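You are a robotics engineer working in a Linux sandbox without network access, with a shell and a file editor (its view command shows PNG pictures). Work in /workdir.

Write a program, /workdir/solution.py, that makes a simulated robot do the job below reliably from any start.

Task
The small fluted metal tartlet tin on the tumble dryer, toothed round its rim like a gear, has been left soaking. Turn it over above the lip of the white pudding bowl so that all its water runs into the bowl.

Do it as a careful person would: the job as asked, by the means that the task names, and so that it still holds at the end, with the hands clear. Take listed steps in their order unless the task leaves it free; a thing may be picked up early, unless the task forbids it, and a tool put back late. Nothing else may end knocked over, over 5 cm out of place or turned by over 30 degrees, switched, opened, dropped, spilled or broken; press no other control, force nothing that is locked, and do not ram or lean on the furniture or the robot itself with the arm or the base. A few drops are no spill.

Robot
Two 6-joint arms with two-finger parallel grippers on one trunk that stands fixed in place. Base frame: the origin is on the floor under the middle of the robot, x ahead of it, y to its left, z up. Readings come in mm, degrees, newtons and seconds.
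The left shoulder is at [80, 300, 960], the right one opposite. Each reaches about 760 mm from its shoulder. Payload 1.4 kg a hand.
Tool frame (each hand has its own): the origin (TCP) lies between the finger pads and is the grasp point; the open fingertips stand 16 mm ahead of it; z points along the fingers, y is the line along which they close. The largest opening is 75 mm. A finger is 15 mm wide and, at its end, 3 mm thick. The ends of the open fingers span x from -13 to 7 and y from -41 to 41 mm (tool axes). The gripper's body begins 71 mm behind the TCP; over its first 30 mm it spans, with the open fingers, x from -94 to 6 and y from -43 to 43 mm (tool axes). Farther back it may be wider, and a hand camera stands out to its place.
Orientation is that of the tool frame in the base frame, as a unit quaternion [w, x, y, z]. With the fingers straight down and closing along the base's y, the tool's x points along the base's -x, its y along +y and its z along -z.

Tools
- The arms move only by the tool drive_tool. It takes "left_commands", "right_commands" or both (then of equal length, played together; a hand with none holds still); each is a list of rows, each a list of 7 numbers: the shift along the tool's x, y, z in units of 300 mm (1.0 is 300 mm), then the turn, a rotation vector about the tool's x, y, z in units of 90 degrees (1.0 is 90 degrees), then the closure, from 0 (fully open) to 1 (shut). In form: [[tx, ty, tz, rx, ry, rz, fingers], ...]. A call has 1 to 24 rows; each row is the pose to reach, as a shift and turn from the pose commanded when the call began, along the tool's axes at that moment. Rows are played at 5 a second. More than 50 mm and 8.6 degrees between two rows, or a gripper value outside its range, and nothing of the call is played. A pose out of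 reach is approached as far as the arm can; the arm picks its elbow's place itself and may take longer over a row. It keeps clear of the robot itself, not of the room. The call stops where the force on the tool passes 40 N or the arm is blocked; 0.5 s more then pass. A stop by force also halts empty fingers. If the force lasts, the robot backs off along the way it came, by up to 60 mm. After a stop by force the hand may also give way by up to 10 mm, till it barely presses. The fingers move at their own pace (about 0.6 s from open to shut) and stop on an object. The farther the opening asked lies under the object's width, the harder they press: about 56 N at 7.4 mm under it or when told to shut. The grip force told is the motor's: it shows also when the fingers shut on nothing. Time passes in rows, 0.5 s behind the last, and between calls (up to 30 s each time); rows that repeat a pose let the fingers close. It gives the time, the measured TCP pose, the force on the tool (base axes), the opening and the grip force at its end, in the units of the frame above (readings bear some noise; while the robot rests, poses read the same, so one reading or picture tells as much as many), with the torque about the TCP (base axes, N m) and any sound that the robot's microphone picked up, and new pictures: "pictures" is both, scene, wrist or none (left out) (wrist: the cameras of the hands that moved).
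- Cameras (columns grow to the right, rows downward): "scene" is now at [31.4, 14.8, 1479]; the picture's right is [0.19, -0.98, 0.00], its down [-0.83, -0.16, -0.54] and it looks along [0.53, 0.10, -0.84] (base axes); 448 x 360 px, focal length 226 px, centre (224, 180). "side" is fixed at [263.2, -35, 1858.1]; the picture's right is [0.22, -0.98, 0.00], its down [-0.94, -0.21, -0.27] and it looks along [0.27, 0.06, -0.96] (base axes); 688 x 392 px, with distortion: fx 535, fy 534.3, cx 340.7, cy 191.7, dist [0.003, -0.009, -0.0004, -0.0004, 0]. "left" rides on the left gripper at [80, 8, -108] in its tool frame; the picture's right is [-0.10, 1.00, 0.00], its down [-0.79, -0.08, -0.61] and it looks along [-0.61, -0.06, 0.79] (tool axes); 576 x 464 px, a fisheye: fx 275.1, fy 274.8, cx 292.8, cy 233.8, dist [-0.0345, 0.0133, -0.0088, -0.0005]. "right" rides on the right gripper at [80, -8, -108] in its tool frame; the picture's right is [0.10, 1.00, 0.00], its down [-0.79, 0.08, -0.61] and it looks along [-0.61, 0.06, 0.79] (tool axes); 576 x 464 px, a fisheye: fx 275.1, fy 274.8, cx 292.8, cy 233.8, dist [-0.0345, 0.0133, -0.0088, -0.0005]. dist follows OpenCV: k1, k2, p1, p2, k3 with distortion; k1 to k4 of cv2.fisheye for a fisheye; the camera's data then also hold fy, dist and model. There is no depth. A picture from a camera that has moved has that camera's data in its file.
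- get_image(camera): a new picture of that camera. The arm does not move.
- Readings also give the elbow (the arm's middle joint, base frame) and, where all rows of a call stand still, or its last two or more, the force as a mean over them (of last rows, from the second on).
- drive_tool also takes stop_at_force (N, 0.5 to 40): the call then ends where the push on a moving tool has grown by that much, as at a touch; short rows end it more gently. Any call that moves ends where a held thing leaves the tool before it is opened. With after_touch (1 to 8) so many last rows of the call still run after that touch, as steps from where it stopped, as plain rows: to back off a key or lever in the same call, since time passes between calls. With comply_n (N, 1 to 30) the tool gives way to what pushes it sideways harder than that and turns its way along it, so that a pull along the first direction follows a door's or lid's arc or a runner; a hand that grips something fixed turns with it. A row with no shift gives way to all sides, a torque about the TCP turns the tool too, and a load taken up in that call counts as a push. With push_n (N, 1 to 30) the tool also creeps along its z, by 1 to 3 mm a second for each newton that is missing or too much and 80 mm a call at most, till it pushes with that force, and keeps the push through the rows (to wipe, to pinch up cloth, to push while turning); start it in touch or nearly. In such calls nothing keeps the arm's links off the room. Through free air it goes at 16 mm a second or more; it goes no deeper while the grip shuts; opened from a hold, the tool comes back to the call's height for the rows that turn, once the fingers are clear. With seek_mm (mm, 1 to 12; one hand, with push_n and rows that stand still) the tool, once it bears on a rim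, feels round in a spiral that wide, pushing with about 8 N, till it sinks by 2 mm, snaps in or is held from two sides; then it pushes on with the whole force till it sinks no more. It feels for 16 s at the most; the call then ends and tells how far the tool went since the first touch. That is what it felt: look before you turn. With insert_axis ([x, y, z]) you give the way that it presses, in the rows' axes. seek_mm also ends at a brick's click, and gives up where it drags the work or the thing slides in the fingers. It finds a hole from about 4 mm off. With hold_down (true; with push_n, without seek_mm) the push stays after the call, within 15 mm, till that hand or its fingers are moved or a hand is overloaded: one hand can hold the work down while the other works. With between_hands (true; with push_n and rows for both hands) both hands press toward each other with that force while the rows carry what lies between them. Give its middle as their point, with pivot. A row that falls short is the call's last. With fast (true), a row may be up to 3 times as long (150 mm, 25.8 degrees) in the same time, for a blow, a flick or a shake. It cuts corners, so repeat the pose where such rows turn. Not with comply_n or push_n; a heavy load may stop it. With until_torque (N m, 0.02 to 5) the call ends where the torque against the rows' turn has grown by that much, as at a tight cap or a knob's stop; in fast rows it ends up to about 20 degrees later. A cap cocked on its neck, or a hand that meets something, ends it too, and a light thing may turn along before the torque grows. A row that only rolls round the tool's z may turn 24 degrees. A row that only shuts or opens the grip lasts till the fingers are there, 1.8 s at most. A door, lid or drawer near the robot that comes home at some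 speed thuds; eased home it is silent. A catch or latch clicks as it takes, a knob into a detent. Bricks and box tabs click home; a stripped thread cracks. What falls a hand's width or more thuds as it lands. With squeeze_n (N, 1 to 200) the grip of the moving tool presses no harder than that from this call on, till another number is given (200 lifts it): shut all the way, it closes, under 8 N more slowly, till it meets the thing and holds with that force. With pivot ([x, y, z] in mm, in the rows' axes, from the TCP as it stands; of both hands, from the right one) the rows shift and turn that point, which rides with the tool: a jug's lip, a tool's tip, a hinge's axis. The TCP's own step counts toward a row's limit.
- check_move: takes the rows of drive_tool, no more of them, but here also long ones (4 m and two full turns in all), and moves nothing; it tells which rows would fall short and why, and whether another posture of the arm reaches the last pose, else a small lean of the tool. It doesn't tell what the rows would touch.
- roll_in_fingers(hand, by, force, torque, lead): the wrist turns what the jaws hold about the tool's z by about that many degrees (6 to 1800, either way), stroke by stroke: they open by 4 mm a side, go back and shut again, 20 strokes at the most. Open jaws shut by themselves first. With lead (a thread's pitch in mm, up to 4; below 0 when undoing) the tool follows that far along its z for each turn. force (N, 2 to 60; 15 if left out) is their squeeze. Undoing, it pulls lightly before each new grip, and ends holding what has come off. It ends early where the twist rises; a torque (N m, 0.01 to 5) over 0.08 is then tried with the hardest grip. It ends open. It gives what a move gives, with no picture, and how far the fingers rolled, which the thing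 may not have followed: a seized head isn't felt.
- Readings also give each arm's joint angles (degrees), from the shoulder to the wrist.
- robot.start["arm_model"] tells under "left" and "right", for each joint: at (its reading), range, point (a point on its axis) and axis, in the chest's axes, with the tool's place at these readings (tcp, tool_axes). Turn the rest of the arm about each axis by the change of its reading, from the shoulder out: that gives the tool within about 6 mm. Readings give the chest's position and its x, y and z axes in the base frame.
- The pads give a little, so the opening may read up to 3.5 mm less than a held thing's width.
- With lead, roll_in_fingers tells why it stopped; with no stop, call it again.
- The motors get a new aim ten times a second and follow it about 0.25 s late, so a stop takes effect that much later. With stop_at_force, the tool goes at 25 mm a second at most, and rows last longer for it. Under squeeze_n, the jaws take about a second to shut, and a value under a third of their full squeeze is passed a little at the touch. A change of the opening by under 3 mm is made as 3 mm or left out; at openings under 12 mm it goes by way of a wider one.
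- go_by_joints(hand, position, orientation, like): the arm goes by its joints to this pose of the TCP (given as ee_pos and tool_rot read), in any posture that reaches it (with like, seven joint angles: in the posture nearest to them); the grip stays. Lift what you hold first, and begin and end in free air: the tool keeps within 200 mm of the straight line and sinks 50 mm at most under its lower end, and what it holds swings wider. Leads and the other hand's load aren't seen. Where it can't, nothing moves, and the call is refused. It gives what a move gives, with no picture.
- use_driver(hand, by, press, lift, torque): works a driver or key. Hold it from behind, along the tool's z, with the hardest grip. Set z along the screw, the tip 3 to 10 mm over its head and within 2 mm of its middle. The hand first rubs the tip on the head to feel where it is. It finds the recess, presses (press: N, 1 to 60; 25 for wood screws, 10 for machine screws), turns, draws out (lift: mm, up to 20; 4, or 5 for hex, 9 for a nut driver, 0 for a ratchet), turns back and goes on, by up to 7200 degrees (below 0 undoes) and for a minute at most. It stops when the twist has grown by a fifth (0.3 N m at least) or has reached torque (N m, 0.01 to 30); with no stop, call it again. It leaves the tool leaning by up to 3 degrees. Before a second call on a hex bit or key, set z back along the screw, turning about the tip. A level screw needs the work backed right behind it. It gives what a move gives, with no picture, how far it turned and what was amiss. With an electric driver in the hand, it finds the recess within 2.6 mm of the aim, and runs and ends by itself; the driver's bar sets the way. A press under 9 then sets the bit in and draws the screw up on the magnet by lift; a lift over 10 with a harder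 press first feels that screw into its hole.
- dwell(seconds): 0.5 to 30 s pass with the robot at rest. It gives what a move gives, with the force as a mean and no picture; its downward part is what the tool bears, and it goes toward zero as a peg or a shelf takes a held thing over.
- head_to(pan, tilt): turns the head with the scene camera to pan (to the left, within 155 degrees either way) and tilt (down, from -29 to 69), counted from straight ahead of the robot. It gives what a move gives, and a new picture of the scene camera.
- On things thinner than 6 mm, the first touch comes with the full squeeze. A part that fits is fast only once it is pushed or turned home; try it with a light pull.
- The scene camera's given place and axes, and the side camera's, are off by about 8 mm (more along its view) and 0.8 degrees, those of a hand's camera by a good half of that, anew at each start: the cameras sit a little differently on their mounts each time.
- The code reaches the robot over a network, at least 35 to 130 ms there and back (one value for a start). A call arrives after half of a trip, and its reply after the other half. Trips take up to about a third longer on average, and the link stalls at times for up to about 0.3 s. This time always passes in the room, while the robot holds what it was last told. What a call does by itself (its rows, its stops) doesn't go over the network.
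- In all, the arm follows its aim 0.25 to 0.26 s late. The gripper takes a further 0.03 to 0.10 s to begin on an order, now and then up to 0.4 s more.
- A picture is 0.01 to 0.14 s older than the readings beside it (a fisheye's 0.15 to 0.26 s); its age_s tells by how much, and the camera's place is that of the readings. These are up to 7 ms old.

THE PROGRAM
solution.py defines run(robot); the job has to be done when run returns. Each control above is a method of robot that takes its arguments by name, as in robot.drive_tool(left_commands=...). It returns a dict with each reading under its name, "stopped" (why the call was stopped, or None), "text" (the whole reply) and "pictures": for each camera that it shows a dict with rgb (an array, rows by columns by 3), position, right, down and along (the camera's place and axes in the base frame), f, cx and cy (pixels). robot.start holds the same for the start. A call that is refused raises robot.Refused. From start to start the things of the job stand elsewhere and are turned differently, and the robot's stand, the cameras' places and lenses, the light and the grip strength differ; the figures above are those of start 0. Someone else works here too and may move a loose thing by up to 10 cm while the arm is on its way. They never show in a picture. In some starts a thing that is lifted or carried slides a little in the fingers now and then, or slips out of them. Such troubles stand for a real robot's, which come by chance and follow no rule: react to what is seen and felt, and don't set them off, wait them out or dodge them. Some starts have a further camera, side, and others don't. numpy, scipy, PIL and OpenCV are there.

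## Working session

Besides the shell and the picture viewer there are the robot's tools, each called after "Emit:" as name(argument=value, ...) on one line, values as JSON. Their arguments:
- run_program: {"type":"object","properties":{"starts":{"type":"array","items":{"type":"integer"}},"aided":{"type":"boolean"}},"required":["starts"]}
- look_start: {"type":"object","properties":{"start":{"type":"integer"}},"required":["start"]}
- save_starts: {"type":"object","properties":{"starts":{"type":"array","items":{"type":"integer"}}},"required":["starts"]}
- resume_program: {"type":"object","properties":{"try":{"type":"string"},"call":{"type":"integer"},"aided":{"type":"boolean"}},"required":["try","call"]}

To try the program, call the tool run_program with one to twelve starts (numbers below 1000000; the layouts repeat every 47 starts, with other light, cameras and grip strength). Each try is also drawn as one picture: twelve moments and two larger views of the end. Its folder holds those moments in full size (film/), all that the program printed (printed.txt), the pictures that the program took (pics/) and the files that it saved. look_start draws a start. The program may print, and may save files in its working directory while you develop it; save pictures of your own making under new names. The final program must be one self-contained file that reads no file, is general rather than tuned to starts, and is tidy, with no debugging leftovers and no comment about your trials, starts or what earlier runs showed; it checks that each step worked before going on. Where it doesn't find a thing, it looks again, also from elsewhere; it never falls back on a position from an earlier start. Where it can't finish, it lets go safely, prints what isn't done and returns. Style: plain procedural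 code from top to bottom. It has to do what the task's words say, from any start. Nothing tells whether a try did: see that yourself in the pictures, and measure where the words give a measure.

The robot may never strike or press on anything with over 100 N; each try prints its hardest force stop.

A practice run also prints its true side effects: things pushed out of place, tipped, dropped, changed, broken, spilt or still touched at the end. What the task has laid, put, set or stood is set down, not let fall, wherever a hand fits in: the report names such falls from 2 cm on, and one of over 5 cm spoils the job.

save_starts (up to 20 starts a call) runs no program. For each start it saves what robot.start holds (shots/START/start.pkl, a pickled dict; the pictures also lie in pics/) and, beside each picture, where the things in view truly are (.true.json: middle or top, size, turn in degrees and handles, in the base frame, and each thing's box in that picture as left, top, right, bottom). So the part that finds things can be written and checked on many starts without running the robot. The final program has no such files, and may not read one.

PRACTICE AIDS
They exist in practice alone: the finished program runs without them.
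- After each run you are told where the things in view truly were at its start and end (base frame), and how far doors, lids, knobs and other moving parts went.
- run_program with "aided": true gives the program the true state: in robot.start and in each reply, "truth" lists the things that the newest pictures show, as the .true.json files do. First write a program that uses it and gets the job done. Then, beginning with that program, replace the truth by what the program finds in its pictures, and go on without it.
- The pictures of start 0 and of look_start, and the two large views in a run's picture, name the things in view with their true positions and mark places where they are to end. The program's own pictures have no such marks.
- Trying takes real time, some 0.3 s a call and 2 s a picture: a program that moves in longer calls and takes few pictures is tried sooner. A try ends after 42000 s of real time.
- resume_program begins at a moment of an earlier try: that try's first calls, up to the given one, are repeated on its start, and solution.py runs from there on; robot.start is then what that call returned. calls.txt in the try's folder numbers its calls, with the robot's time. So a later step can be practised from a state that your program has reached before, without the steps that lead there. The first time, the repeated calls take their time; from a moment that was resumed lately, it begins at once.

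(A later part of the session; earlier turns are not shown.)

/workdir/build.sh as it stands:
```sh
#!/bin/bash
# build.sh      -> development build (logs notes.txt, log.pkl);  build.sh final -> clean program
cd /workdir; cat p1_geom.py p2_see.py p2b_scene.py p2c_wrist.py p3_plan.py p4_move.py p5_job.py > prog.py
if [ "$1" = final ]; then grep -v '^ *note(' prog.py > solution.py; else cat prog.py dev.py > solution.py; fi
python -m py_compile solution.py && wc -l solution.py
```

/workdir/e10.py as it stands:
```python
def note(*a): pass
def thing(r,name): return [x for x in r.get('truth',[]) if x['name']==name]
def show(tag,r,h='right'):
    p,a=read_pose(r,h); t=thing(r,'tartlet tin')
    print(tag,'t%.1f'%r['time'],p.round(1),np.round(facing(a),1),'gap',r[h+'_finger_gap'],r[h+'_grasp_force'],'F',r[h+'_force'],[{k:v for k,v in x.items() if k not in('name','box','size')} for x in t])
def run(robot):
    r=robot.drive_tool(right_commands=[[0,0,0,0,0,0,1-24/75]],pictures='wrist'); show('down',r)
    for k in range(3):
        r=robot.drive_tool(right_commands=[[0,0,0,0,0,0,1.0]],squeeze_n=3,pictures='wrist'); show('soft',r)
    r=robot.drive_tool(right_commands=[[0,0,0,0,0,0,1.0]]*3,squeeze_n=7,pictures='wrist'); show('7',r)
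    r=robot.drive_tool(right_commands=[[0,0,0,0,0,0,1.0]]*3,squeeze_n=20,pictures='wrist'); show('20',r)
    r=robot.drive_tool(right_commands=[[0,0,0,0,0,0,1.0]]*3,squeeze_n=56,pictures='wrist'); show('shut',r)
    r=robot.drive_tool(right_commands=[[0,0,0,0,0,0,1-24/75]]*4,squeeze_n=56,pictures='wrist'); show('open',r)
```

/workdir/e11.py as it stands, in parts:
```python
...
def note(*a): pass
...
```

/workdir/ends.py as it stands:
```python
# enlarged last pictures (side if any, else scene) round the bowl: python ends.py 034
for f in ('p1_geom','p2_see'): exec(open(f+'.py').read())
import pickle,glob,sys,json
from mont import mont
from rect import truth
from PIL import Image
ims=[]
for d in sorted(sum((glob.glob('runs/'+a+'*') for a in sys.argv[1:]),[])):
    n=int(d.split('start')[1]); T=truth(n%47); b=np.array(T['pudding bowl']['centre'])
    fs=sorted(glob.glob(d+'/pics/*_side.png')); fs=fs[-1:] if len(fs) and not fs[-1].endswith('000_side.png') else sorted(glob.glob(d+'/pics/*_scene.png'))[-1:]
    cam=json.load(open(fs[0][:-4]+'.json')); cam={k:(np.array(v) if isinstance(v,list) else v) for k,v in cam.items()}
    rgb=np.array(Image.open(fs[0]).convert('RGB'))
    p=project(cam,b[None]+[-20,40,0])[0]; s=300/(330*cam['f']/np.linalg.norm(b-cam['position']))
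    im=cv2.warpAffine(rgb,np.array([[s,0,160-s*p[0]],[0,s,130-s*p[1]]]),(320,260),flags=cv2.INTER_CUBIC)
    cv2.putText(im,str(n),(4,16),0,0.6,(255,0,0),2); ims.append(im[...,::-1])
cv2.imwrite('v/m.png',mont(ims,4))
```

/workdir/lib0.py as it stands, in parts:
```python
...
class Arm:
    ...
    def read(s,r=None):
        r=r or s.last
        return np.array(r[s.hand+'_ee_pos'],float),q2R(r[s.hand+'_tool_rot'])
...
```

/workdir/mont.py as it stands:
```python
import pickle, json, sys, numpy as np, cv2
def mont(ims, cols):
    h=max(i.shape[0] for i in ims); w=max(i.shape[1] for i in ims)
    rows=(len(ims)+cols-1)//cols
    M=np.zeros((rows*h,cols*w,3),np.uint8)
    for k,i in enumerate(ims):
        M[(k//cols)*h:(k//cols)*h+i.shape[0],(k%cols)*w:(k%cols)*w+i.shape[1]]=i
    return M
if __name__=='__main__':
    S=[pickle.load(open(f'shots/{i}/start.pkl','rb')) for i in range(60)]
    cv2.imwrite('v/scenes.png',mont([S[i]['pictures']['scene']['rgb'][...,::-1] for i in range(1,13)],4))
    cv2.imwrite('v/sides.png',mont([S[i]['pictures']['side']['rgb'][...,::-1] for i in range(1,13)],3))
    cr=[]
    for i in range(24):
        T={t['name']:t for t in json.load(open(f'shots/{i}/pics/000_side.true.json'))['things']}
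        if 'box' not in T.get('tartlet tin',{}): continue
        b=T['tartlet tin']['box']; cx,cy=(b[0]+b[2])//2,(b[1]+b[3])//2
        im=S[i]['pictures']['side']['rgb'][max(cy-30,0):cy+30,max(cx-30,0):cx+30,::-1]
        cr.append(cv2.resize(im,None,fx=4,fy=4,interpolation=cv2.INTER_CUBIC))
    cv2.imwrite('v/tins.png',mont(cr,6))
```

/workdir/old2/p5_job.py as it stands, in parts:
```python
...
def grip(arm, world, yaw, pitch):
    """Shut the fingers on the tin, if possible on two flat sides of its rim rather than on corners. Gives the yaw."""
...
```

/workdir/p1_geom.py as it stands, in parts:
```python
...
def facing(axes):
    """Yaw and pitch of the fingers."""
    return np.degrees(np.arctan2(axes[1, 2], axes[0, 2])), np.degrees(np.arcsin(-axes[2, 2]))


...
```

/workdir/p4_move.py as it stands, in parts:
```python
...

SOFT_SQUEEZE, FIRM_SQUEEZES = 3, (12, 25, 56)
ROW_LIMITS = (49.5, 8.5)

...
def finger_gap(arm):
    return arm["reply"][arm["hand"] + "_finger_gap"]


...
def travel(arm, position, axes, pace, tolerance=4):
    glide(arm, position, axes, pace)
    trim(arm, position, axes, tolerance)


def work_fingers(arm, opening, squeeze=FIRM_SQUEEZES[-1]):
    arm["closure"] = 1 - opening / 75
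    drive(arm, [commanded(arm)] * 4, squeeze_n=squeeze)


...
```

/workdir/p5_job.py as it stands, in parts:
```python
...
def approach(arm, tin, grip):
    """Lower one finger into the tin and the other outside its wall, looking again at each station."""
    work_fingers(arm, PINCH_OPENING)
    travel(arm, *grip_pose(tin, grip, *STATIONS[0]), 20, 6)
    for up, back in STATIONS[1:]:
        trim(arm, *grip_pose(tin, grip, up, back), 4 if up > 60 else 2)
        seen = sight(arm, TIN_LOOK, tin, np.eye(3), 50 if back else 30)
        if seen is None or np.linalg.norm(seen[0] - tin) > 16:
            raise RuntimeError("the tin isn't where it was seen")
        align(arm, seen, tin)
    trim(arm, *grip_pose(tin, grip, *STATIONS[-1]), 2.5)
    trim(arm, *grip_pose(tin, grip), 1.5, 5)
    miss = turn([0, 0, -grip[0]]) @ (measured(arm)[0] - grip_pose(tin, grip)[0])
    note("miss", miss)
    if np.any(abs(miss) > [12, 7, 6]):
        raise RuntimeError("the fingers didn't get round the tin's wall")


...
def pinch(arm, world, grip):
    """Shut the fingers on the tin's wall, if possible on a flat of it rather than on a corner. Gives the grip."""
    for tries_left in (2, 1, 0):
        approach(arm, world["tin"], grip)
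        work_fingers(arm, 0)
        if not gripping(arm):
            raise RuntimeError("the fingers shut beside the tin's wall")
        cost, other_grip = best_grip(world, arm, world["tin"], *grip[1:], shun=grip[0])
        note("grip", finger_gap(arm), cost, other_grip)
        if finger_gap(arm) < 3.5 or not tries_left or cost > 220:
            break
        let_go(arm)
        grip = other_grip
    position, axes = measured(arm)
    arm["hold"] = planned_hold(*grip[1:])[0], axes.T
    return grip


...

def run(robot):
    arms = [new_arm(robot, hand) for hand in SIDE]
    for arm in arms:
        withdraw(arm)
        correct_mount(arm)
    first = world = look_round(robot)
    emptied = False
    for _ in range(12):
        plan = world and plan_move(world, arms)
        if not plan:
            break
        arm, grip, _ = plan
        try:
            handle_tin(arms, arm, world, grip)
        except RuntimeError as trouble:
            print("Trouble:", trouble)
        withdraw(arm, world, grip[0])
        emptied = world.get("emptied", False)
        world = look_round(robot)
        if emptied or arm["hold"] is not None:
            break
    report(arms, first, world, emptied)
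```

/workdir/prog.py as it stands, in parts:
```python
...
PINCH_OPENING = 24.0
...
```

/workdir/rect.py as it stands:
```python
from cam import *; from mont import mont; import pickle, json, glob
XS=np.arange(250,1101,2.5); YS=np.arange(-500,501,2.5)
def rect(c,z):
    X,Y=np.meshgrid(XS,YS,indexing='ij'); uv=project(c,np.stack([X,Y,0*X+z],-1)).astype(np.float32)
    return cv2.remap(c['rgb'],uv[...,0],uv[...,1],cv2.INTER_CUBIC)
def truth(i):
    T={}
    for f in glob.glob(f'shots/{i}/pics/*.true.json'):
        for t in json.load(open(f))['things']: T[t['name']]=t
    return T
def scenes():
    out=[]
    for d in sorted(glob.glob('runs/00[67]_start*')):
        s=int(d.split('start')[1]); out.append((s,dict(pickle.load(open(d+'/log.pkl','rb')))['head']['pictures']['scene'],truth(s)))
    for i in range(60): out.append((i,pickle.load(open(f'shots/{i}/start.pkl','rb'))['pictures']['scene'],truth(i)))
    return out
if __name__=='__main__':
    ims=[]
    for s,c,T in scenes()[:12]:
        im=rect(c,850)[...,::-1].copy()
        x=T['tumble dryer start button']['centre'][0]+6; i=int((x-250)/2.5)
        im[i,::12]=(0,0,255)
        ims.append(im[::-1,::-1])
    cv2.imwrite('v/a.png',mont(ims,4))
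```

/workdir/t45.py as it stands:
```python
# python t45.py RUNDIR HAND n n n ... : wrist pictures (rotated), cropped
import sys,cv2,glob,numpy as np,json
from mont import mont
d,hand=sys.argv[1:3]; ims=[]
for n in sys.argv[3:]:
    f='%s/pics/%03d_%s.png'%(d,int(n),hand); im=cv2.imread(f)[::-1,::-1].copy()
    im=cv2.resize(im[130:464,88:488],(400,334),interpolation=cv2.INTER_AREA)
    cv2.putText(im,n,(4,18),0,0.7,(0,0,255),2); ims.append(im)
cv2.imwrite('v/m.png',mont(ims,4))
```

View /workdir/v/m.png

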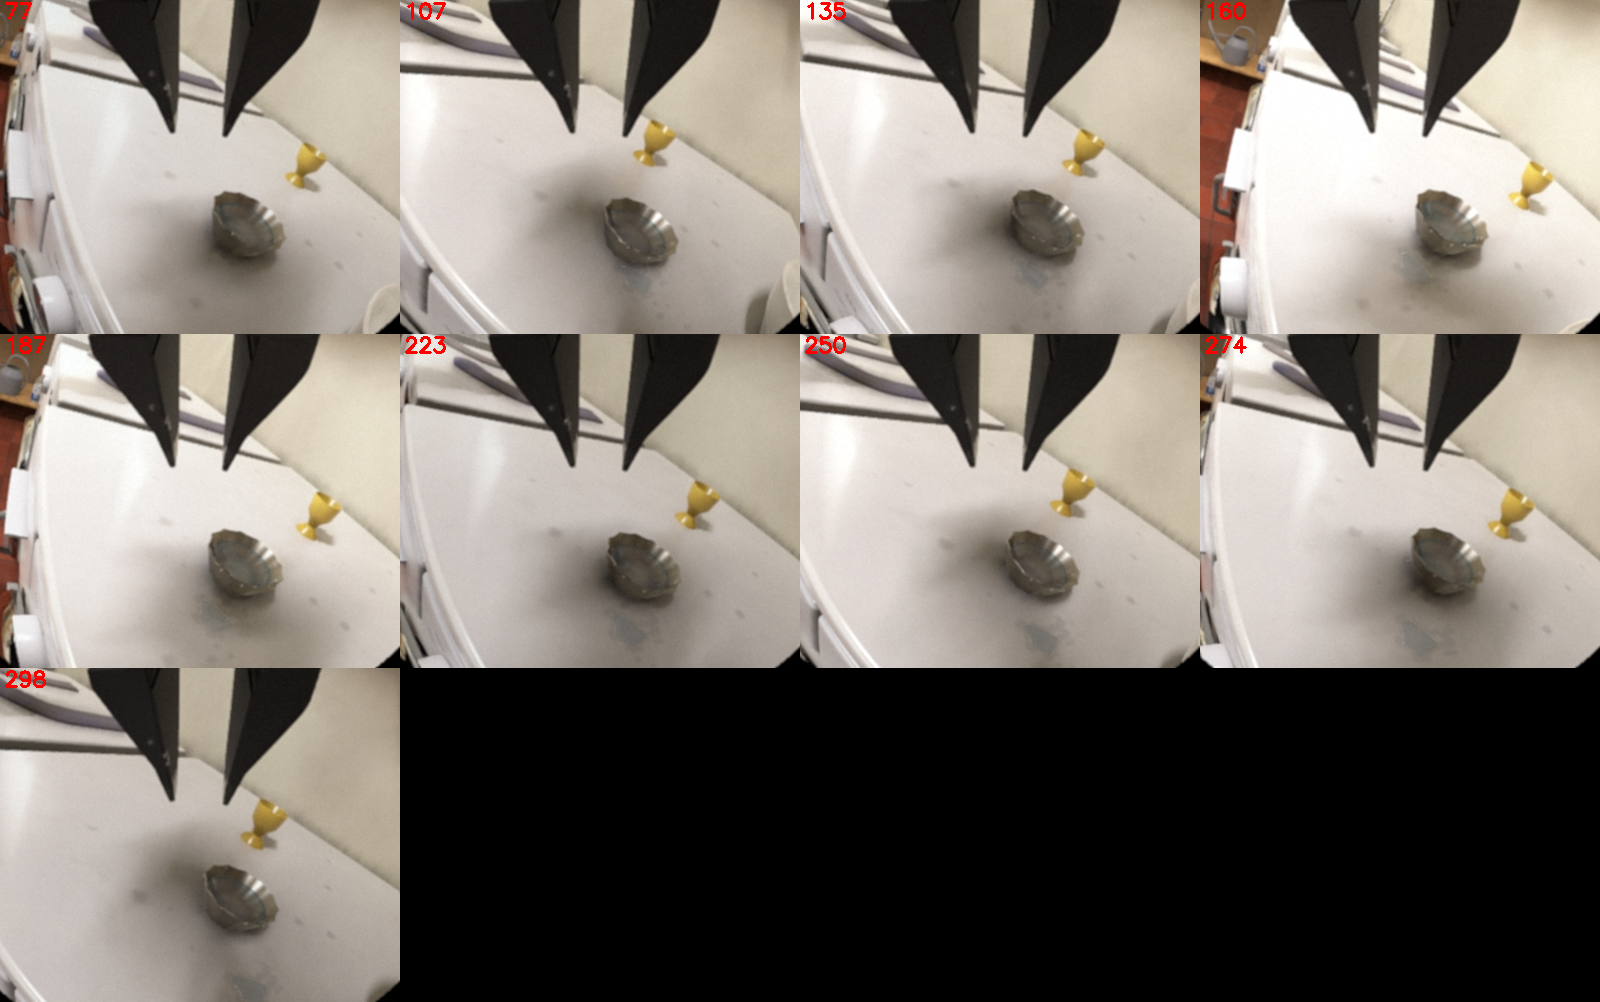

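```bash
cd /workdir && python t45.py runs/040_start225 right 87 91 94 98;  sed -n 62,90p runs/040_start225/calls.txt | tr '\n' ';'
```

```text
62 83.6 s drive_tool;63 84.4 s drive_tool;64 84.5 s get_image;65 86.6 s drive_tool;66 87.4 s drive_tool;67 87.4 s get_image;68 89.9 s drive_tool;69 90.7 s drive_tool;70 91.5 s drive_tool;71 92.4 s drive_tool;72 92.5 s get_image;73 93.8 s drive_tool;74 95.2 s drive_tool;75 96.0 s drive_tool;76 96.1 s get_image;77 99.0 s drive_tool;78 99.0 s get_image;79 100.4 s drive_tool;80 101.8 s drive_tool;81 103.2 s drive_tool;82 103.2 s get_image;83 104.8 s drive_tool;84 107.0 s drive_tool;85 108.4 s drive_tool;86 110.0 s drive_tool;87 111.6 s drive_tool;88 112.3 s drive_tool;89 112.4 s get_image;90 114.3 s drive_tool;
```

View /workdir/v/m.png

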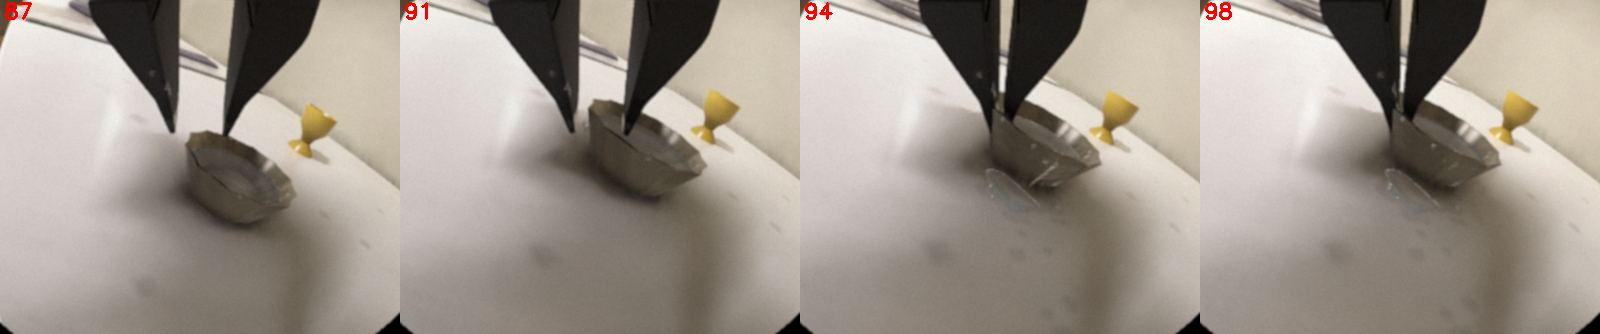

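```bash
cd /workdir; python - <<'E'
s=open('e10.py').read()
s=s[:s.index('def run(')]+'''def run(robot):
    r=robot.drive_tool(right_commands=[[0,0,0,0,0,0,1-24/75]],pictures='wrist'); show('down',r)
    for k in range(3):
        r=robot.drive_tool(right_commands=[[0,0,0,0,0,0,1.0]],squeeze_n=1,pictures='wrist'); show('soft',r)
    for sq in (1,2,3,5,7.5,10):
        r=robot.drive_tool(left_commands=[[0,0,0,0,0,0,0.0]]*2,squeeze_n=56); t=r['time']
        r=robot.drive_tool(left_commands=[[0.002,0,0,0,0,0,1.0],[0,0,0.002,0,0,0,1.0]],squeeze_n=sq); a=(round(r['time']-t,2),r['left_finger_gap'])
        r=robot.drive_tool(left_commands=[[-0.002,0,0,0,0,0,1.0]]); print(sq,a,round(r['time']-t,2),r['left_finger_gap'])
'''
open('e10.py','w').write(s)
E
cat p1_geom.py p2_see.py p2b_scene.py p2c_wrist.py p3_plan.py p4_move.py p5_job.py e10.py > solution.py
```

```text
(no output)
```

Emit:
resume_program(try="040_start225", call=75, aided=true)

```text
start 225: the program ran to its end; ended at 157 s after 22 calls; force stops 0; side effects: tartlet tin is still touched; picture: runs/041_start225/film.png
truly, at the start (base frame, mm): tartlet tin middle [461.0, -85.0, 863.0], turned 69.0 degrees; pudding bowl middle [447.0, -259.0, 880.0], turned -74.0 degrees; washing machine start button middle [364.0, 295.0, 760.0], slid to -0.0 (shut 0.0, open 2.0); tumble dryer start button middle [344.0, -335.0, 760.0], slid to -0.0 (shut 0.0, open 2.0); tumble dryer power button middle [344.0, -230.0, 760.0], slid to -0.0 (shut 0.0, open 2.0); washing machine power button middle [364.0, 400.0, 760.0], slid to -0.0 (shut 0.0, open 2.0); tumble dryer water tank middle [418.0, 108.0, 768.0], slid to 0.0 (shut 0.0, open 200.0); sock middle [619.0, 398.0, 855.0], its own corners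 (two of the hem, then the upper outer ends) [[476.0, 527.0, 859.0], [553.0, 336.0, 852.0], [800.0, 313.0, 853.0], [799.0, 393.0, 855.0]], the middle of its top edge [571.0, 418.0, 852.0], 100% lying open; tumble dryer program dial middle [336.0, -75.0, 776.0], turned to -0.0 degrees (shut 0.0, open 315.0); washing machine program dial middle [356.0, 555.0, 776.0], turned to -0.0 degrees (shut 0.0, open 315.0); egg cup middle [670.0, -19.0, 877.0], turned -180.0 degrees; sock middle [619.0, 668.0, 855.0], its own corners (two of the hem, then the upper outer ends) [[476.0, 797.0, 859.0], [553.0, 606.0, 852.0], [800.0, 583.0, 853.0], [799.0, 663.0, 855.0]], the middle of its top edge [571.0, 688.0, 852.0], 100% lying open
truly, at the end (base frame, mm): tartlet tin middle [476.0, -74.0, 863.0], turned 110.0 degrees; pudding bowl middle [447.0, -259.0, 880.0], turned -74.0 degrees; tumble dryer program dial middle [336.0, -75.0, 776.0], turned to -0.0 degrees (shut 0.0, open 315.0); tumble dryer water tank middle [418.0, 108.0, 768.0], slid to 0.0 (shut 0.0, open 200.0); egg cup middle [670.0, -19.0, 877.0], turned -180.0 degrees; washing machine power button middle [364.0, 400.0, 760.0], slid to -0.0 (shut 0.0, open 2.0); sock middle [619.0, 398.0, 855.0], its own corners (two of the hem, then the upper outer ends) [[476.0, 527.0, 859.0], [553.0, 336.0, 852.0], [800.0, 313.0, 853.0], [799.0, 393.0, 855.0]], the middle of its top edge [571.0, 418.0, 852.0], 100% lying open; washing machine start button middle [364.0, 295.0, 760.0], slid to -0.0 (shut 0.0, open 2.0); washing machine program dial middle [356.0, 555.0, 776.0], turned to -0.0 degrees (shut 0.0, open 315.0); sock middle [619.0, 668.0, 855.0], its own corners (two of the hem, then the upper outer ends) [[476.0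, 797.0, 859.0], [553.0, 606.0, 852.0], [800.0, 583.0, 853.0], [799.0, 663.0, 855.0]], the middle of its top edge [571.0, 688.0, 852.0], 100% lying open; washing machine soap drawer middle [447.0, 736.0, 770.0], slid to 0.0 (shut 0.0, open 200.0); tumble dryer door middle [343.0, -82.0, 442.0], turned to 0.0 degrees (shut 0.0, open 130.0)
truly, parts that move: washing machine start button slides from 0 (shut) to 2 (open) mm: -0 at the start, -0 to -0 on the way, -0 at the end; tumble dryer start button slides from 0 (shut) to 2 (open) mm: -0 at the start, -0 to -0 on the way, -0 at the end; tumble dryer power button slides from 0 (shut) to 2 (open) mm: -0 at the start, -0 to -0 on the way, -0 at the end; washing machine power button slides from 0 (shut) to 2 (open) mm: -0 at the start, -0 to -0 on the way, -0 at the end; tumble dryer water tank slides from 0 (shut) to 200 (open) mm: 0 at the start, 0 to 0 on the way, 0 at the end; tumble dryer program dial turns from 0 (shut) to 315 (open) degrees: -0 at the start, -0 to -0 on the way, -0 at the end; washing machine program dial turns from 0 (shut) to 315 (open) degrees: -0 at the start, -0 to -0 on the way, -0 at the end; washing machine soap drawer slides from 0 (shut) to 200 (open) mm: 0 at the start, 0 to 0 on the way, 0 at the end
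down t96.8 [452.  -56.9 879.3] [25.1 45.6] gap 23.8 0.1 F [-0.5, 0.3, 2.5] [{'centre': [472.0, -78.0, 863.0], 'yaw': 92.0, 'tilt': 0, 'foot_top_z': [850.0, 875.0]}]
soft t98.6 [453.9 -57.  878.4] [25. 45.] gap 2.0 54.4 F [-4.0, -2.4, 2.3] [{'centre': [476.0, -73.0, 863.0], 'yaw': 110.0, 'tilt': 2, 'foot_top_z': [849.0, 877.0]}]
soft t99.9 [453.9 -57.  878.5] [24.9 44.8] gap 2.5 5.3 F [-1.0, 0.3, 1.9] [{'centre': [476.0, -73.0, 863.0], 'yaw': 110.0, 'tilt': 1, 'foot_top_z': [850.0, 877.0]}]
soft t100.7 [453.7 -56.8 878.3] [24.9 44.8] gap 2.5 5.7 F [0.1, 0.3, 0.9] [{'centre': [476.0, -73.0, 863.0], 'yaw': 110.0, 'tilt': 1, 'foot_top_z': [850.0, 877.0]}]
1 (6.1, 0.0) 7.4 0.0
2 (6.1, 0.0) 7.4 0.0
3 (6.2, 0.0) 7.6 0.0
5 (6.0, 0.0) 7.3 0.0
7.5 (6.1, 0.0) 7.6 0.0
10 (6.2, 0.0) 7.5 0.0
```

```bash
cd /workdir; python t45.py runs/041_start225 right $(ls runs/041_start225/pics/*_right.png | sed 's/.*pics\///;s/_.*//' | tail -4 | sed 's/^0*//'); cp v/m.png v/a.png; python - <<'E'
s=open('e10.py').read()
s=s[:s.index('def run(')]+'''def run(robot):
    r=robot.drive_tool(right_commands=[[0,0,0,0,0,0,1-24/75]],pictures='wrist'); show('down',r)
    for op in (16,13,12,11,10,9,8,7,6,5,4,3,2,1):
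        r=robot.drive_tool(right_commands=[[0,0,0,0,0,0,1-op/75]],squeeze_n=7 if op>12 else 56,pictures='wrist'); show(str(op),r)
    r=robot.drive_tool(right_commands=[[0,0,0,0,0,0,1.0]]*4,squeeze_n=56,pictures='wrist'); show('shut',r)
'''
s=s.replace("p.round(1),np.round(facing(a),1),","p.round(1),").replace("'F',r[h+'_force'],[{k:v for k,v in x.items() if k not in('name','box','size')} for x in t]","[(x['centre'],x['yaw'],x['tilt']) for x in t]")
open('e10.py','w').write(s)
E
cat p1_geom.py p2_see.py p2b_scene.py p2c_wrist.py p3_plan.py p4_move.py p5_job.py e10.py > solution.py
```

```text
(no output)
```

Emit:
resume_program(try="040_start225", call=75, aided=true)

```text
start 225: the program ran to its end; ended at 112 s after 16 calls; force stops 0; side effects: tartlet tin is still touched; picture: runs/042_start225/film.png
truly, at the start (base frame, mm): tartlet tin middle [461.0, -85.0, 863.0], turned 69.0 degrees; pudding bowl middle [447.0, -259.0, 880.0], turned -74.0 degrees; washing machine start button middle [364.0, 295.0, 760.0], slid to -0.0 (shut 0.0, open 2.0); tumble dryer start button middle [344.0, -335.0, 760.0], slid to -0.0 (shut 0.0, open 2.0); tumble dryer power button middle [344.0, -230.0, 760.0], slid to -0.0 (shut 0.0, open 2.0); washing machine power button middle [364.0, 400.0, 760.0], slid to -0.0 (shut 0.0, open 2.0); tumble dryer water tank middle [418.0, 108.0, 768.0], slid to 0.0 (shut 0.0, open 200.0); sock middle [619.0, 398.0, 855.0], its own corners (two of the hem, then the upper outer ends) [[476.0, 527.0, 859.0], [553.0, 336.0, 852.0], [800.0, 313.0, 853.0], [799.0, 393.0, 855.0]], the middle of its top edge [571.0, 418.0, 852.0], 100% lying open; tumble dryer program dial middle [336.0, -75.0, 776.0], turned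 to -0.0 degrees (shut 0.0, open 315.0); washing machine program dial middle [356.0, 555.0, 776.0], turned to -0.0 degrees (shut 0.0, open 315.0); egg cup middle [670.0, -19.0, 877.0], turned -180.0 degrees; sock middle [619.0, 668.0, 855.0], its own corners (two of the hem, then the upper outer ends) [[476.0, 797.0, 859.0], [553.0, 606.0, 852.0], [800.0, 583.0, 853.0], [799.0, 663.0, 855.0]], the middle of its top edge [571.0, 688.0, 852.0], 100% lying open
truly, at the end (base frame, mm): tartlet tin middle [476.0, -73.0, 863.0], turned 111.0 degrees; pudding bowl middle [447.0, -259.0, 880.0], turned -74.0 degrees; tumble dryer program dial middle [336.0, -75.0, 776.0], turned to -0.0 degrees (shut 0.0, open 315.0); tumble dryer water tank middle [418.0, 108.0, 768.0], slid to 0.0 (shut 0.0, open 200.0); egg cup middle [670.0, -19.0, 877.0], turned -180.0 degrees; washing machine power button middle [364.0, 400.0, 760.0], slid to -0.0 (shut 0.0, open 2.0); sock middle [619.0, 398.0, 855.0], its own corners (two of the hem, then the upper outer ends) [[476.0, 527.0, 859.0], [553.0, 336.0, 852.0], [800.0, 313.0, 853.0], [799.0, 393.0, 855.0]], the middle of its top edge [571.0, 418.0, 852.0], 100% lying open; washing machine program dial middle [356.0, 555.0, 776.0], turned to -0.0 degrees (shut 0.0, open 315.0); sock middle [619.0, 668.0, 855.0], its own corners (two of the hem, then the upper outer ends) [[476.0, 797.0, 859.0], [553.0, 606.0, 852.0], [800.0, 583.0, 853.0], [799.0, 663.0, 855.0]], the middle of its top edge [571.0, 688.0, 852.0], 100% lying open; washing machine soap drawer middle [447.0, 736.0, 770.0], slid to 0.0 (shut 0.0, open 200.0); tumble dryer door middle [343.0, -82.0, 442.0], turned to 0.0 degrees (shut 0.0, open 130.0)
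truly, parts that move: washing machine start button slides from 0 (shut) to 2 (open) mm: -0 at the start, -0 to -0 on the way, -0 at the end; tumble dryer start button slides from 0 (shut) to 2 (open) mm: -0 at the start, -0 to -0 on the way, -0 at the end; tumble dryer power button slides from 0 (shut) to 2 (open) mm: -0 at the start, -0 to -0 on the way, -0 at the end; washing machine power button slides from 0 (shut) to 2 (open) mm: -0 at the start, -0 to -0 on the way, -0 at the end; tumble dryer water tank slides from 0 (shut) to 200 (open) mm: 0 at the start, 0 to 0 on the way, 0 at the end; tumble dryer program dial turns from 0 (shut) to 315 (open) degrees: -0 at the start, -0 to -0 on the way, -0 at the end; washing machine program dial turns from 0 (shut) to 315 (open) degrees: -0 at the start, -0 to -0 on the way, -0 at the end; washing machine soap drawer slides from 0 (shut) to 200 (open) mm: 0 at the start, 0 to 0 on the way, 0 at the end
down t96.8 [452.  -56.9 879.3] gap 23.8 0.1 [([472.0, -78.0, 863.0], 92.0, 0)]
16 t97.8 [452.3 -57.2 877.8] gap 14.8 0.1 [([472.0, -78.0, 863.0], 92.0, 0)]
13 t98.6 [452.3 -57.1 877.7] gap 11.8 0.1 [([472.0, -78.0, 863.0], 92.0, 0)]
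12 t99.4 [452.3 -57.1 877.6] gap 11.8 0.1 [([472.0, -78.0, 863.0], 92.0, 0)]
11 t100.1 [452.3 -57.2 877.6] gap 11.8 0.1 [([472.0, -78.0, 863.0], 92.0, 0)]
10 t101.5 [452.4 -57.1 877.6] gap 9.5 0.2 [([472.0, -77.0, 863.0], 94.0, 0)]
9 t102.2 [452.4 -57.1 877.6] gap 9.5 0.0 [([472.0, -77.0, 863.0], 94.0, 0)]
8 t103.0 [452.4 -57.2 877.5] gap 9.5 0.0 [([472.0, -77.0, 863.0], 94.0, 0)]
7 t104.3 [452.6 -57.3 877.5] gap 6.2 0.0 [([476.0, -73.0, 863.0], 113.0, 0)]
6 t105.1 [452.5 -57.3 877.5] gap 6.2 0.0 [([476.0, -73.0, 863.0], 113.0, 0)]
5 t105.9 [452.5 -57.4 877.5] gap 6.2 0.0 [([476.0, -73.0, 863.0], 113.0, 0)]
4 t107.2 [452.2 -57.4 877.1] gap 4.8 0.0 [([475.0, -73.0, 863.0], 113.0, 1)]
3 t108.1 [452.3 -57.4 877.1] gap 4.8 0.4 [([475.0, -73.0, 863.0], 113.0, 1)]
2 t109.4 [452.6 -57.4 877.4] gap 3.1 2.3 [([475.0, -73.0, 863.0], 111.0, 1)]
1 t110.2 [453.5 -56.8 878.2] gap 1.7 54.5 [([476.0, -73.0, 863.0], 111.0, 2)]
shut t111.6 [453.5 -56.8 878.2] gap 1.7 55.2 [([476.0, -73.0, 863.0], 111.0, 2)]
```

```bash
cd /workdir && cp old3/solution_037.py solution.py; python t45.py runs/042_start225 right $(ls runs/042_start225/pics/*_right.png | sed 's/.*pics\///;s/_.*//' | tail -10 | sed -n '1~3p' | sed 's/^0*//'); python -c "
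import cv2,numpy as np
cv2.imwrite('v/m.png',np.r_[cv2.imread('v/a.png'),cv2.imread('v/m.png')][:,:,:])"
```

```text
(no output)
```

View /workdir/v/m.png

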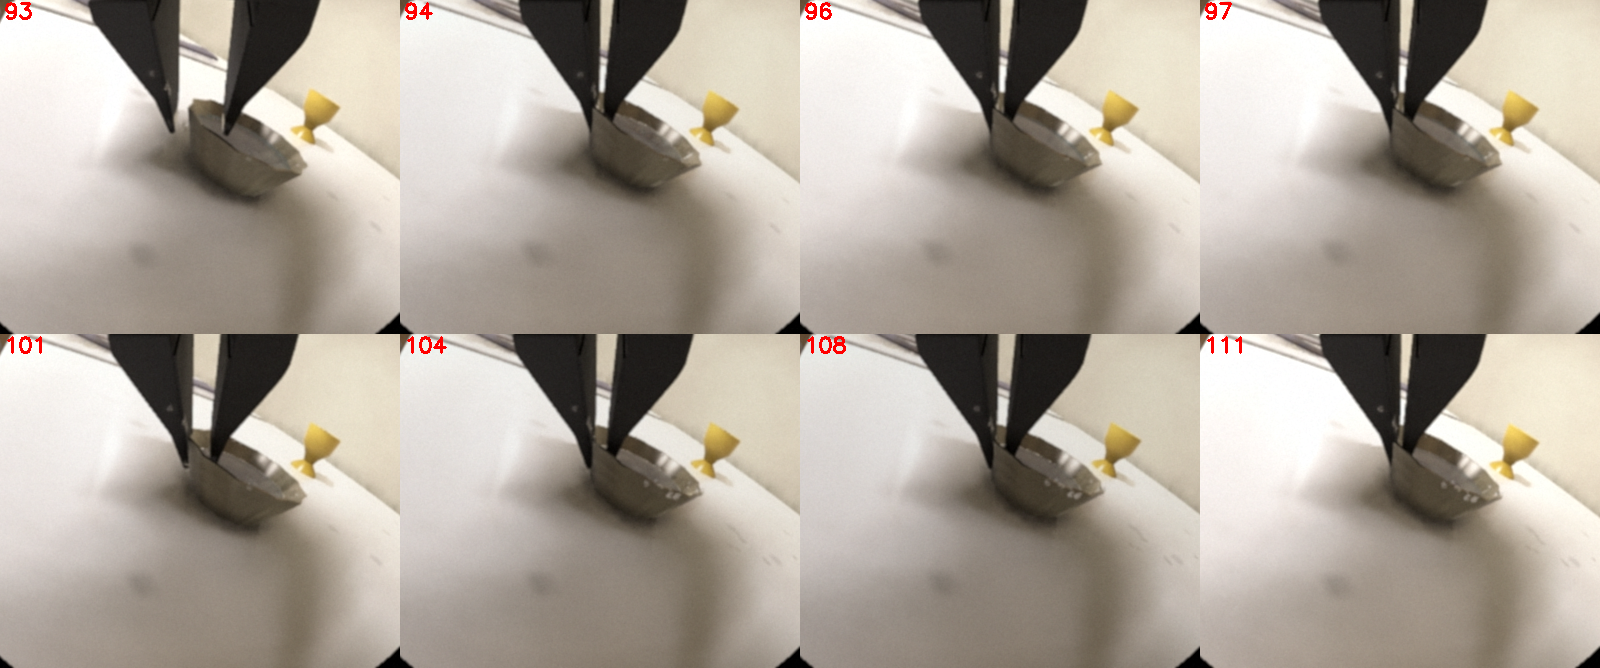

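```bash
cd /workdir; python - <<'E'
def sub(f,old,new):
    s=open(f).read(); assert s.count(old)==1,(f,old); open(f,'w').write(s.replace(old,new))
sub('p4_move.py','SOFT_SQUEEZE, FIRM_SQUEEZES = 3, (12, 25, 56)\n','SOFT, FIRM = 1, 56  # squeezes in newtons; the soft one also shuts the fingers slowly\n')
sub('p4_move.py','squeeze=FIRM_SQUEEZES[-1]','squeeze')
s=open('p5_job.py').read()
sub('p5_job.py','''    work_fingers(arm, PINCH_OPENING)
    travel(''','''    work_fingers(arm, PINCH_OPENING, FIRM)
    travel(''')
sub('p5_job.py','''    work_fingers(arm, PINCH_OPENING)
    position''','''    work_fingers(arm, PINCH_OPENING, SOFT)
    position''')
sub('p5_job.py','work_fingers(arm, 0)','work_fingers(arm, 0, SOFT)')
sub('p5_job.py','''    """Shut the fingers on the tin's wall, if possible on a flat of it rather than on a corner. Gives the grip."""''',
'''    """Shut the fingers on the tin's wall, if possible on a flat of it rather than on a corner. Gives the grip.

    They shut softly at first, so that the water doesn't slop as the tin settles between them.
    """''')
sub('p5_job.py','''        grip = other_grip
    position, axes''','''        grip = other_grip
    work_fingers(arm, 0, FIRM)
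    note("firm", finger_gap(arm), arm["reply"][arm["hand"] + "_grasp_force"])
    position, axes''')
E
./build.sh; cat sm.py
```

```text
1048 solution.py
# one-line summary per run: python sm.py 019
import pickle,sys,glob,numpy as np
from lib0 import *
for d in sorted(glob.glob('runs/'+sys.argv[1]+'*')):
    N=[l.split(None,1) for l in open(d+'/notes.txt') if ' ' in l]; out=[]; last=None
    for t,l in N:
        w=l.split(); nums=l.replace('[',' ').replace(']',' ').split()
        if w[0]=='grip': out.append(f"@{t} G{w[1]}")
        if w[0]=='hold':
            v=np.array([float(x) for x in (nums[1],nums[2],nums[4],nums[5])])
            if last is None or np.any(abs(v-last)>[3,2.5,4,0.25]): out.append("h(%.0f,%.0f,t%.0f,%.1f)"%tuple(v)); last=v
        if w[0]=='grip': last=None
        if w[0]=='tilt': out.append('T%.0f'%float(w[1]))
        if w[0]=='down': out.append('D'+nums[-1])
        if w[0]=='see' and float(w[-1])<0.7: out.append('LOW:'+w[1]+w[-1])
        if w[0] in('STOPPED','TEXT'): out.append(f'@{t} '+l.strip()[-60:])
    print(d[5:],' '.join(out))
```

Emit:
run_program(starts=[225,232])

```text
start 225: the program ran to its end; ended at 134 s after 94 calls; force stops 0; side effects: none; picture: runs/043_start225/film.png
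truly, at the start (base frame, mm): tartlet tin middle [461.0, -85.0, 863.0], turned 69.0 degrees; pudding bowl middle [447.0, -259.0, 880.0], turned -74.0 degrees; washing machine start button middle [364.0, 295.0, 760.0], slid to -0.0 (shut 0.0, open 2.0); tumble dryer start button middle [344.0, -335.0, 760.0], slid to -0.0 (shut 0.0, open 2.0); tumble dryer power button middle [344.0, -230.0, 760.0], slid to -0.0 (shut 0.0, open 2.0); washing machine power button middle [364.0, 400.0, 760.0], slid to -0.0 (shut 0.0, open 2.0); tumble dryer water tank middle [418.0, 108.0, 768.0], slid to 0.0 (shut 0.0, open 200.0); sock middle [619.0, 398.0, 855.0], its own corners (two of the hem, then the upper outer ends) [[476.0, 527.0, 859.0], [553.0, 336.0, 852.0], [800.0, 313.0, 853.0], [799.0, 393.0, 855.0]], the middle of its top edge [571.0, 418.0, 852.0], 100% lying open; tumble dryer program dial middle [336.0, -75.0, 776.0], turned to -0.0 degrees (shut 0.0, open 315.0); washing machine program dial middle [356.0, 555.0, 776.0], turned to -0.0 degrees (shut 0.0, open 315.0); egg cup middle [670.0, -19.0, 877.0], turned -180.0 degrees; sock middle [619.0, 668.0, 855.0], its own corners (two of the hem, then the upper outer ends) [[476.0, 797.0, 859.0], [553.0, 606.0, 852.0], [800.0, 583.0, 853.0], [799.0, 663.0, 855.0]], the middle of its top edge [571.0, 688.0, 852.0], 100% lying open
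truly, at the end (base frame, mm): tartlet tin middle [468.0, -81.0, 863.0], turned 50.0 degrees; pudding bowl middle [447.0, -259.0, 880.0], turned -74.0 degrees; washing machine power button middle [364.0, 400.0, 760.0], slid to -0.0 (shut 0.0, open 2.0); sock middle [619.0, 398.0, 855.0], its own corners (two of the hem, then the upper outer ends) [[476.0, 527.0, 859.0], [553.0, 336.0, 852.0], [800.0, 313.0, 853.0], [799.0, 393.0, 855.0]], the middle of its top edge [571.0, 418.0, 852.0], 100% lying open; washing machine program dial middle [356.0, 555.0, 776.0], turned to -0.0 degrees (shut 0.0, open 315.0); sock middle [619.0, 668.0, 855.0], its own corners (two of the hem, then the upper outer ends) [[476.0, 797.0, 859.0], [553.0, 606.0, 852.0], [800.0, 583.0, 853.0], [799.0, 663.0, 855.0]], the middle of its top edge [571.0, 688.0, 852.0], 100% lying open; tumble dryer water tank middle [418.0, 108.0, 768.0], slid to 0.0 (shut 0.0, open 200.0); tumble dryer program dial middle [336.0, -75.0, 776.0], turned to -0.0 degrees (shut 0.0, open 315.0); washing machine soap drawer middle [447.0, 736.0, 770.0], slid to 0.0 (shut 0.0, open 200.0)
truly, parts that move: washing machine start button slides from 0 (shut) to 2 (open) mm: -0 at the start, -0 to -0 on the way, -0 at the end; tumble dryer start button slides from 0 (shut) to 2 (open) mm: -0 at the start, -0 to -0 on the way, -0 at the end; tumble dryer power button slides from 0 (shut) to 2 (open) mm: -0 at the start, -0 to -0 on the way, -0 at the end; washing machine power button slides from 0 (shut) to 2 (open) mm: -0 at the start, -0 to -0 on the way, -0 at the end; tumble dryer water tank slides from 0 (shut) to 200 (open) mm: 0 at the start, 0 to 0 on the way, 0 at the end; tumble dryer program dial turns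 from 0 (shut) to 315 (open) degrees: -0 at the start, -0 to -0 on the way, -0 at the end; washing machine program dial turns from 0 (shut) to 315 (open) degrees: -0 at the start, -0 to -0 on the way, -0 at the end; washing machine soap drawer slides from 0 (shut) to 200 (open) mm: 0 at the start, 0 to 0 on the way, 0 at the end
Trouble: the tin isn't where it was seen
Done: the water is in the bowl, and the empty tin stands on the dryer.

start 232: the program ran to its end; ended at 161 s after 108 calls; force stops 0; side effects: none; picture: runs/043_start232/film.png
truly, at the start (base frame, mm): tartlet tin middle [630.0, 20.0, 863.0], turned -25.0 degrees; pudding bowl middle [523.0, -196.0, 880.0], turned 152.0 degrees; tumble dryer start button middle [394.0, -285.0, 760.0], slid to -0.0 (shut 0.0, open 2.0); washing machine start button middle [414.0, 345.0, 760.0], slid to -0.0 (shut 0.0, open 2.0); tumble dryer power button middle [394.0, -180.0, 760.0], slid to -0.0 (shut 0.0, open 2.0); tumble dryer water tank middle [468.0, 158.0, 768.0], slid to 0.0 (shut 0.0, open 200.0); washing machine power button middle [414.0, 450.0, 760.0], slid to -0.0 (shut 0.0, open 2.0); tumble dryer program dial middle [386.0, -25.0, 776.0], turned to -0.0 degrees (shut 0.0, open 315.0); sock middle [669.0, 448.0, 855.0], its own corners (two of the hem, then the upper outer ends) [[526.0, 577.0, 859.0], [603.0, 386.0, 852.0], [850.0, 363.0, 853.0], [849.0, 443.0, 855.0]], the middle of its top edge [621.0, 468.0, 852.0], 100% lying open; washing machine program dial middle [406.0, 605.0, 776.0], turned to -0.0 degrees (shut 0.0, open 315.0); egg cup middle [720.0, 95.0, 877.0], turned -180.0 degrees
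truly, at the end (base frame, mm): tartlet tin middle [643.0, 16.0, 863.0], turned -37.0 degrees; pudding bowl middle [523.0, -196.0, 880.0], turned 152.0 degrees; washing machine power button middle [414.0, 450.0, 760.0], slid to -0.0 (shut 0.0, open 2.0); washing machine start button middle [414.0, 345.0, 760.0], slid to -0.0 (shut 0.0, open 2.0); tumble dryer start button middle [394.0, -285.0, 760.0], slid to -0.0 (shut 0.0, open 2.0); washing machine program dial middle [406.0, 605.0, 776.0], turned to -0.0 degrees (shut 0.0, open 315.0); sock middle [669.0, 448.0, 855.0], its own corners (two of the hem, then the upper outer ends) [[526.0, 577.0, 859.0], [603.0, 386.0, 852.0], [850.0, 363.0, 853.0], [849.0, 443.0, 855.0]], the middle of its top edge [621.0, 468.0, 852.0], 100% lying open; tumble dryer power button middle [394.0, -180.0, 760.0], slid to -0.0 (shut 0.0, open 2.0); tumble dryer water tank middle [468.0, 158.0, 768.0], slid to 0.0 (shut 0.0, open 200.0)
truly, parts that move: tumble dryer start button slides from 0 (shut) to 2 (open) mm: -0 at the start, -0 to -0 on the way, -0 at the end; washing machine start button slides from 0 (shut) to 2 (open) mm: -0 at the start, -0 to -0 on the way, -0 at the end; tumble dryer power button slides from 0 (shut) to 2 (open) mm: -0 at the start, -0 to -0 on the way, -0 at the end; tumble dryer water tank slides from 0 (shut) to 200 (open) mm: 0 at the start, 0 to 0 on the way, 0 at the end; washing machine power button slides from 0 (shut) to 2 (open) mm: -0 at the start, -0 to -0 on the way, -0 at the end; tumble dryer program dial turns from 0 (shut) to 315 (open) degrees: -0 at the start, -0 to -0 on the way, -0 at the end; washing machine program dial turns from 0 (shut) to 315 (open) degrees: -0 at the start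, -0 to -0 on the way, -0 at the end
Done: the water is in the bowl, and the empty tin stands on the dryer.
```

```bash
cd /workdir; ./build.sh final; grep -v "check_hold\|measure_hold\| hold \| place " runs/043_start225/notes.txt | cut -c1-150; echo; grep -v "check_hold\|measure_hold\| hold \| place " runs/043_start232/notes.txt | cut -c1-150; python ends.py 043
```

```text
996 solution.py
10 survey (array([468., -96.]), array([ 456., -272.]), array([356., 204.]), 185, np.float64(0.91), 0.07)
10 plan 2.0 right (np.float64(31.56505117707799), 45, -1) None
15 see confirm_tin tin d [-12.5  12.2  13.5] turn [1.  2.2 0. ] 0.74
15 plan 4.0 right (np.float64(8.295613574672181), 45, 1) None
24 see approach tin d [  0.6  -0.  -16.3] turn [-2.4  0.7  0. ] 0.78
30 survey (array([468., -92.]), array([ 456., -272.]), array([356., 204.]), 184, np.float64(0.9), 0.07)
30 plan 0.0 right (np.float64(18.739336245922875), 45, 1) None
34 see confirm_tin tin d [  4.2  -7.  -17.9] turn [-3.2  0.2 -0. ] 0.76
34 plan 0.0 right (np.float64(18.44387662777119), 45, 1) None
39 see approach tin d [-2.   0.3  0.2] turn [ 0.2 -0.1 -0. ] 0.77
42 see approach tin d [-0.6 -0.8 -0.9] turn [ 0.2 -0.6  0. ] 0.8
46 see approach tin d [-0.   0.6  0.3] turn [-0.  -1.2 -0. ] 0.78
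49 miss [ 0.8  0.4 -0.3]
52 grip 2.5 12.61 (np.float64(-11.402712239614509), 45, 1)
53 firm 1.7 54.7
66 see measure_bowl lip d [ 2.3  7.  -1.9] turn [-1.9 -1.6 -0. ] 0.78
76 see measure_bowl lip d [-3.6 -5.7  1. ] turn [-0.4 -0.2 -0. ] 0.84
96 tilt 130.48 130.38
124 down [19.6 14.5 11.8  9.6  6.5  3.4 -0.  -0.  -0.  -0.1]
134 survey (array([476., -92.]), array([ 456., -272.]), array([356., 204.]), 183, np.float64(0.89), 0.19)
134 end

12 survey (array([636.,  32.]), array([ 532., -188.]), array([396., 284.]), 170, np.float64(0.85), 0.02)
12 plan 0.0 right (np.float64(19.958670526819343), 45, 1) None
16 see confirm_tin tin d [-2.9 -8.   5.3] turn [-0.5  0.1  0. ] 0.79
16 plan 0.0 right (np.float64(19.542043033197803), 45, 1) None
22 see approach tin d [ 0.7  0.2 -1. ] turn [-0.4 -0.5  0. ] 0.77
24 see approach tin d [-2.3 -1.2  0.6] turn [ 1.5  0.1 -0. ] 0.78
28 see approach tin d [-0.9 -0.1  0. ] turn [ 1.7 -0.6  0. ] 0.79
31 miss [ 0.5  0.1 -1. ]
33 grip 8.9 12.13 (np.float64(-10.426160425258), 45, 1)
45 see approach tin d [ 9.6 -7.3  0.6] turn [ 0.5 -0.2  0. ] 0.82
51 see approach tin d [-1.3  0.7  0.7] turn [ 0.1 -0.1  0. ] 0.78
54 see approach tin d [ 0.1  0.2 -0.7] turn [-0.4 -0.2  0. ] 0.75
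56 miss [-0.9 -1.  -0.8]
60 grip 2.5 3.56 (np.float64(18.682697707608273), 45, 1)
62 firm 1.8 55.4
80 see measure_bowl lip d [-3.2  3.8 -5.4] turn [-0.3  1.3  0. ] 0.54
88 head look [0. 0. 0.] 0.86 0.85
117 tilt 129.0 129.08
148 down [16.7 15.2 15.6  7.9  7.8  5.8  1.   0.2 -0.1 -0.3]
160 survey (array([648.,  28.]), array([ 532., -188.]), array([396., 284.]), 173, np.float64(0.9), 0.15)
160 end
```

View /workdir/v/m.png

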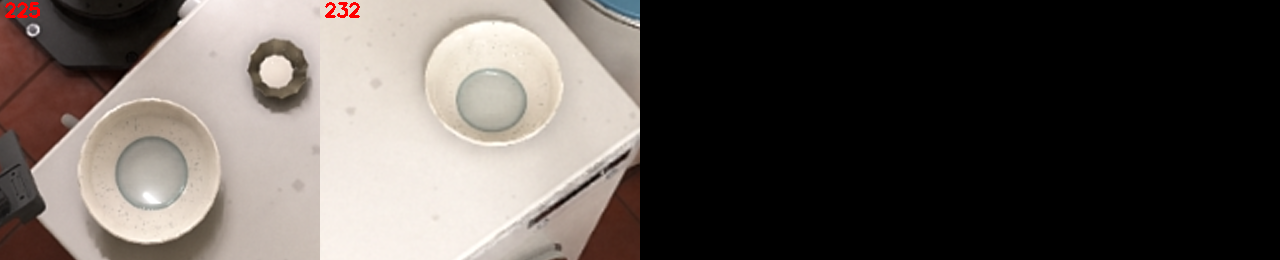

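```bash
cd /workdir && cp solution.py old4/solution_final_043.py; ./build.sh; cat >> solution.py <<'E'
_measure_bowl = measure_bowl
def measure_bowl(arm, world, span):
    _measure_bowl(arm, dict(world), span); return False
_pour = pour
def pour(arm, world, poses):
    _measure_bowl(arm, dict(world), 35); _pour(arm, world, poses)
E
```

```text
1048 solution.py
```

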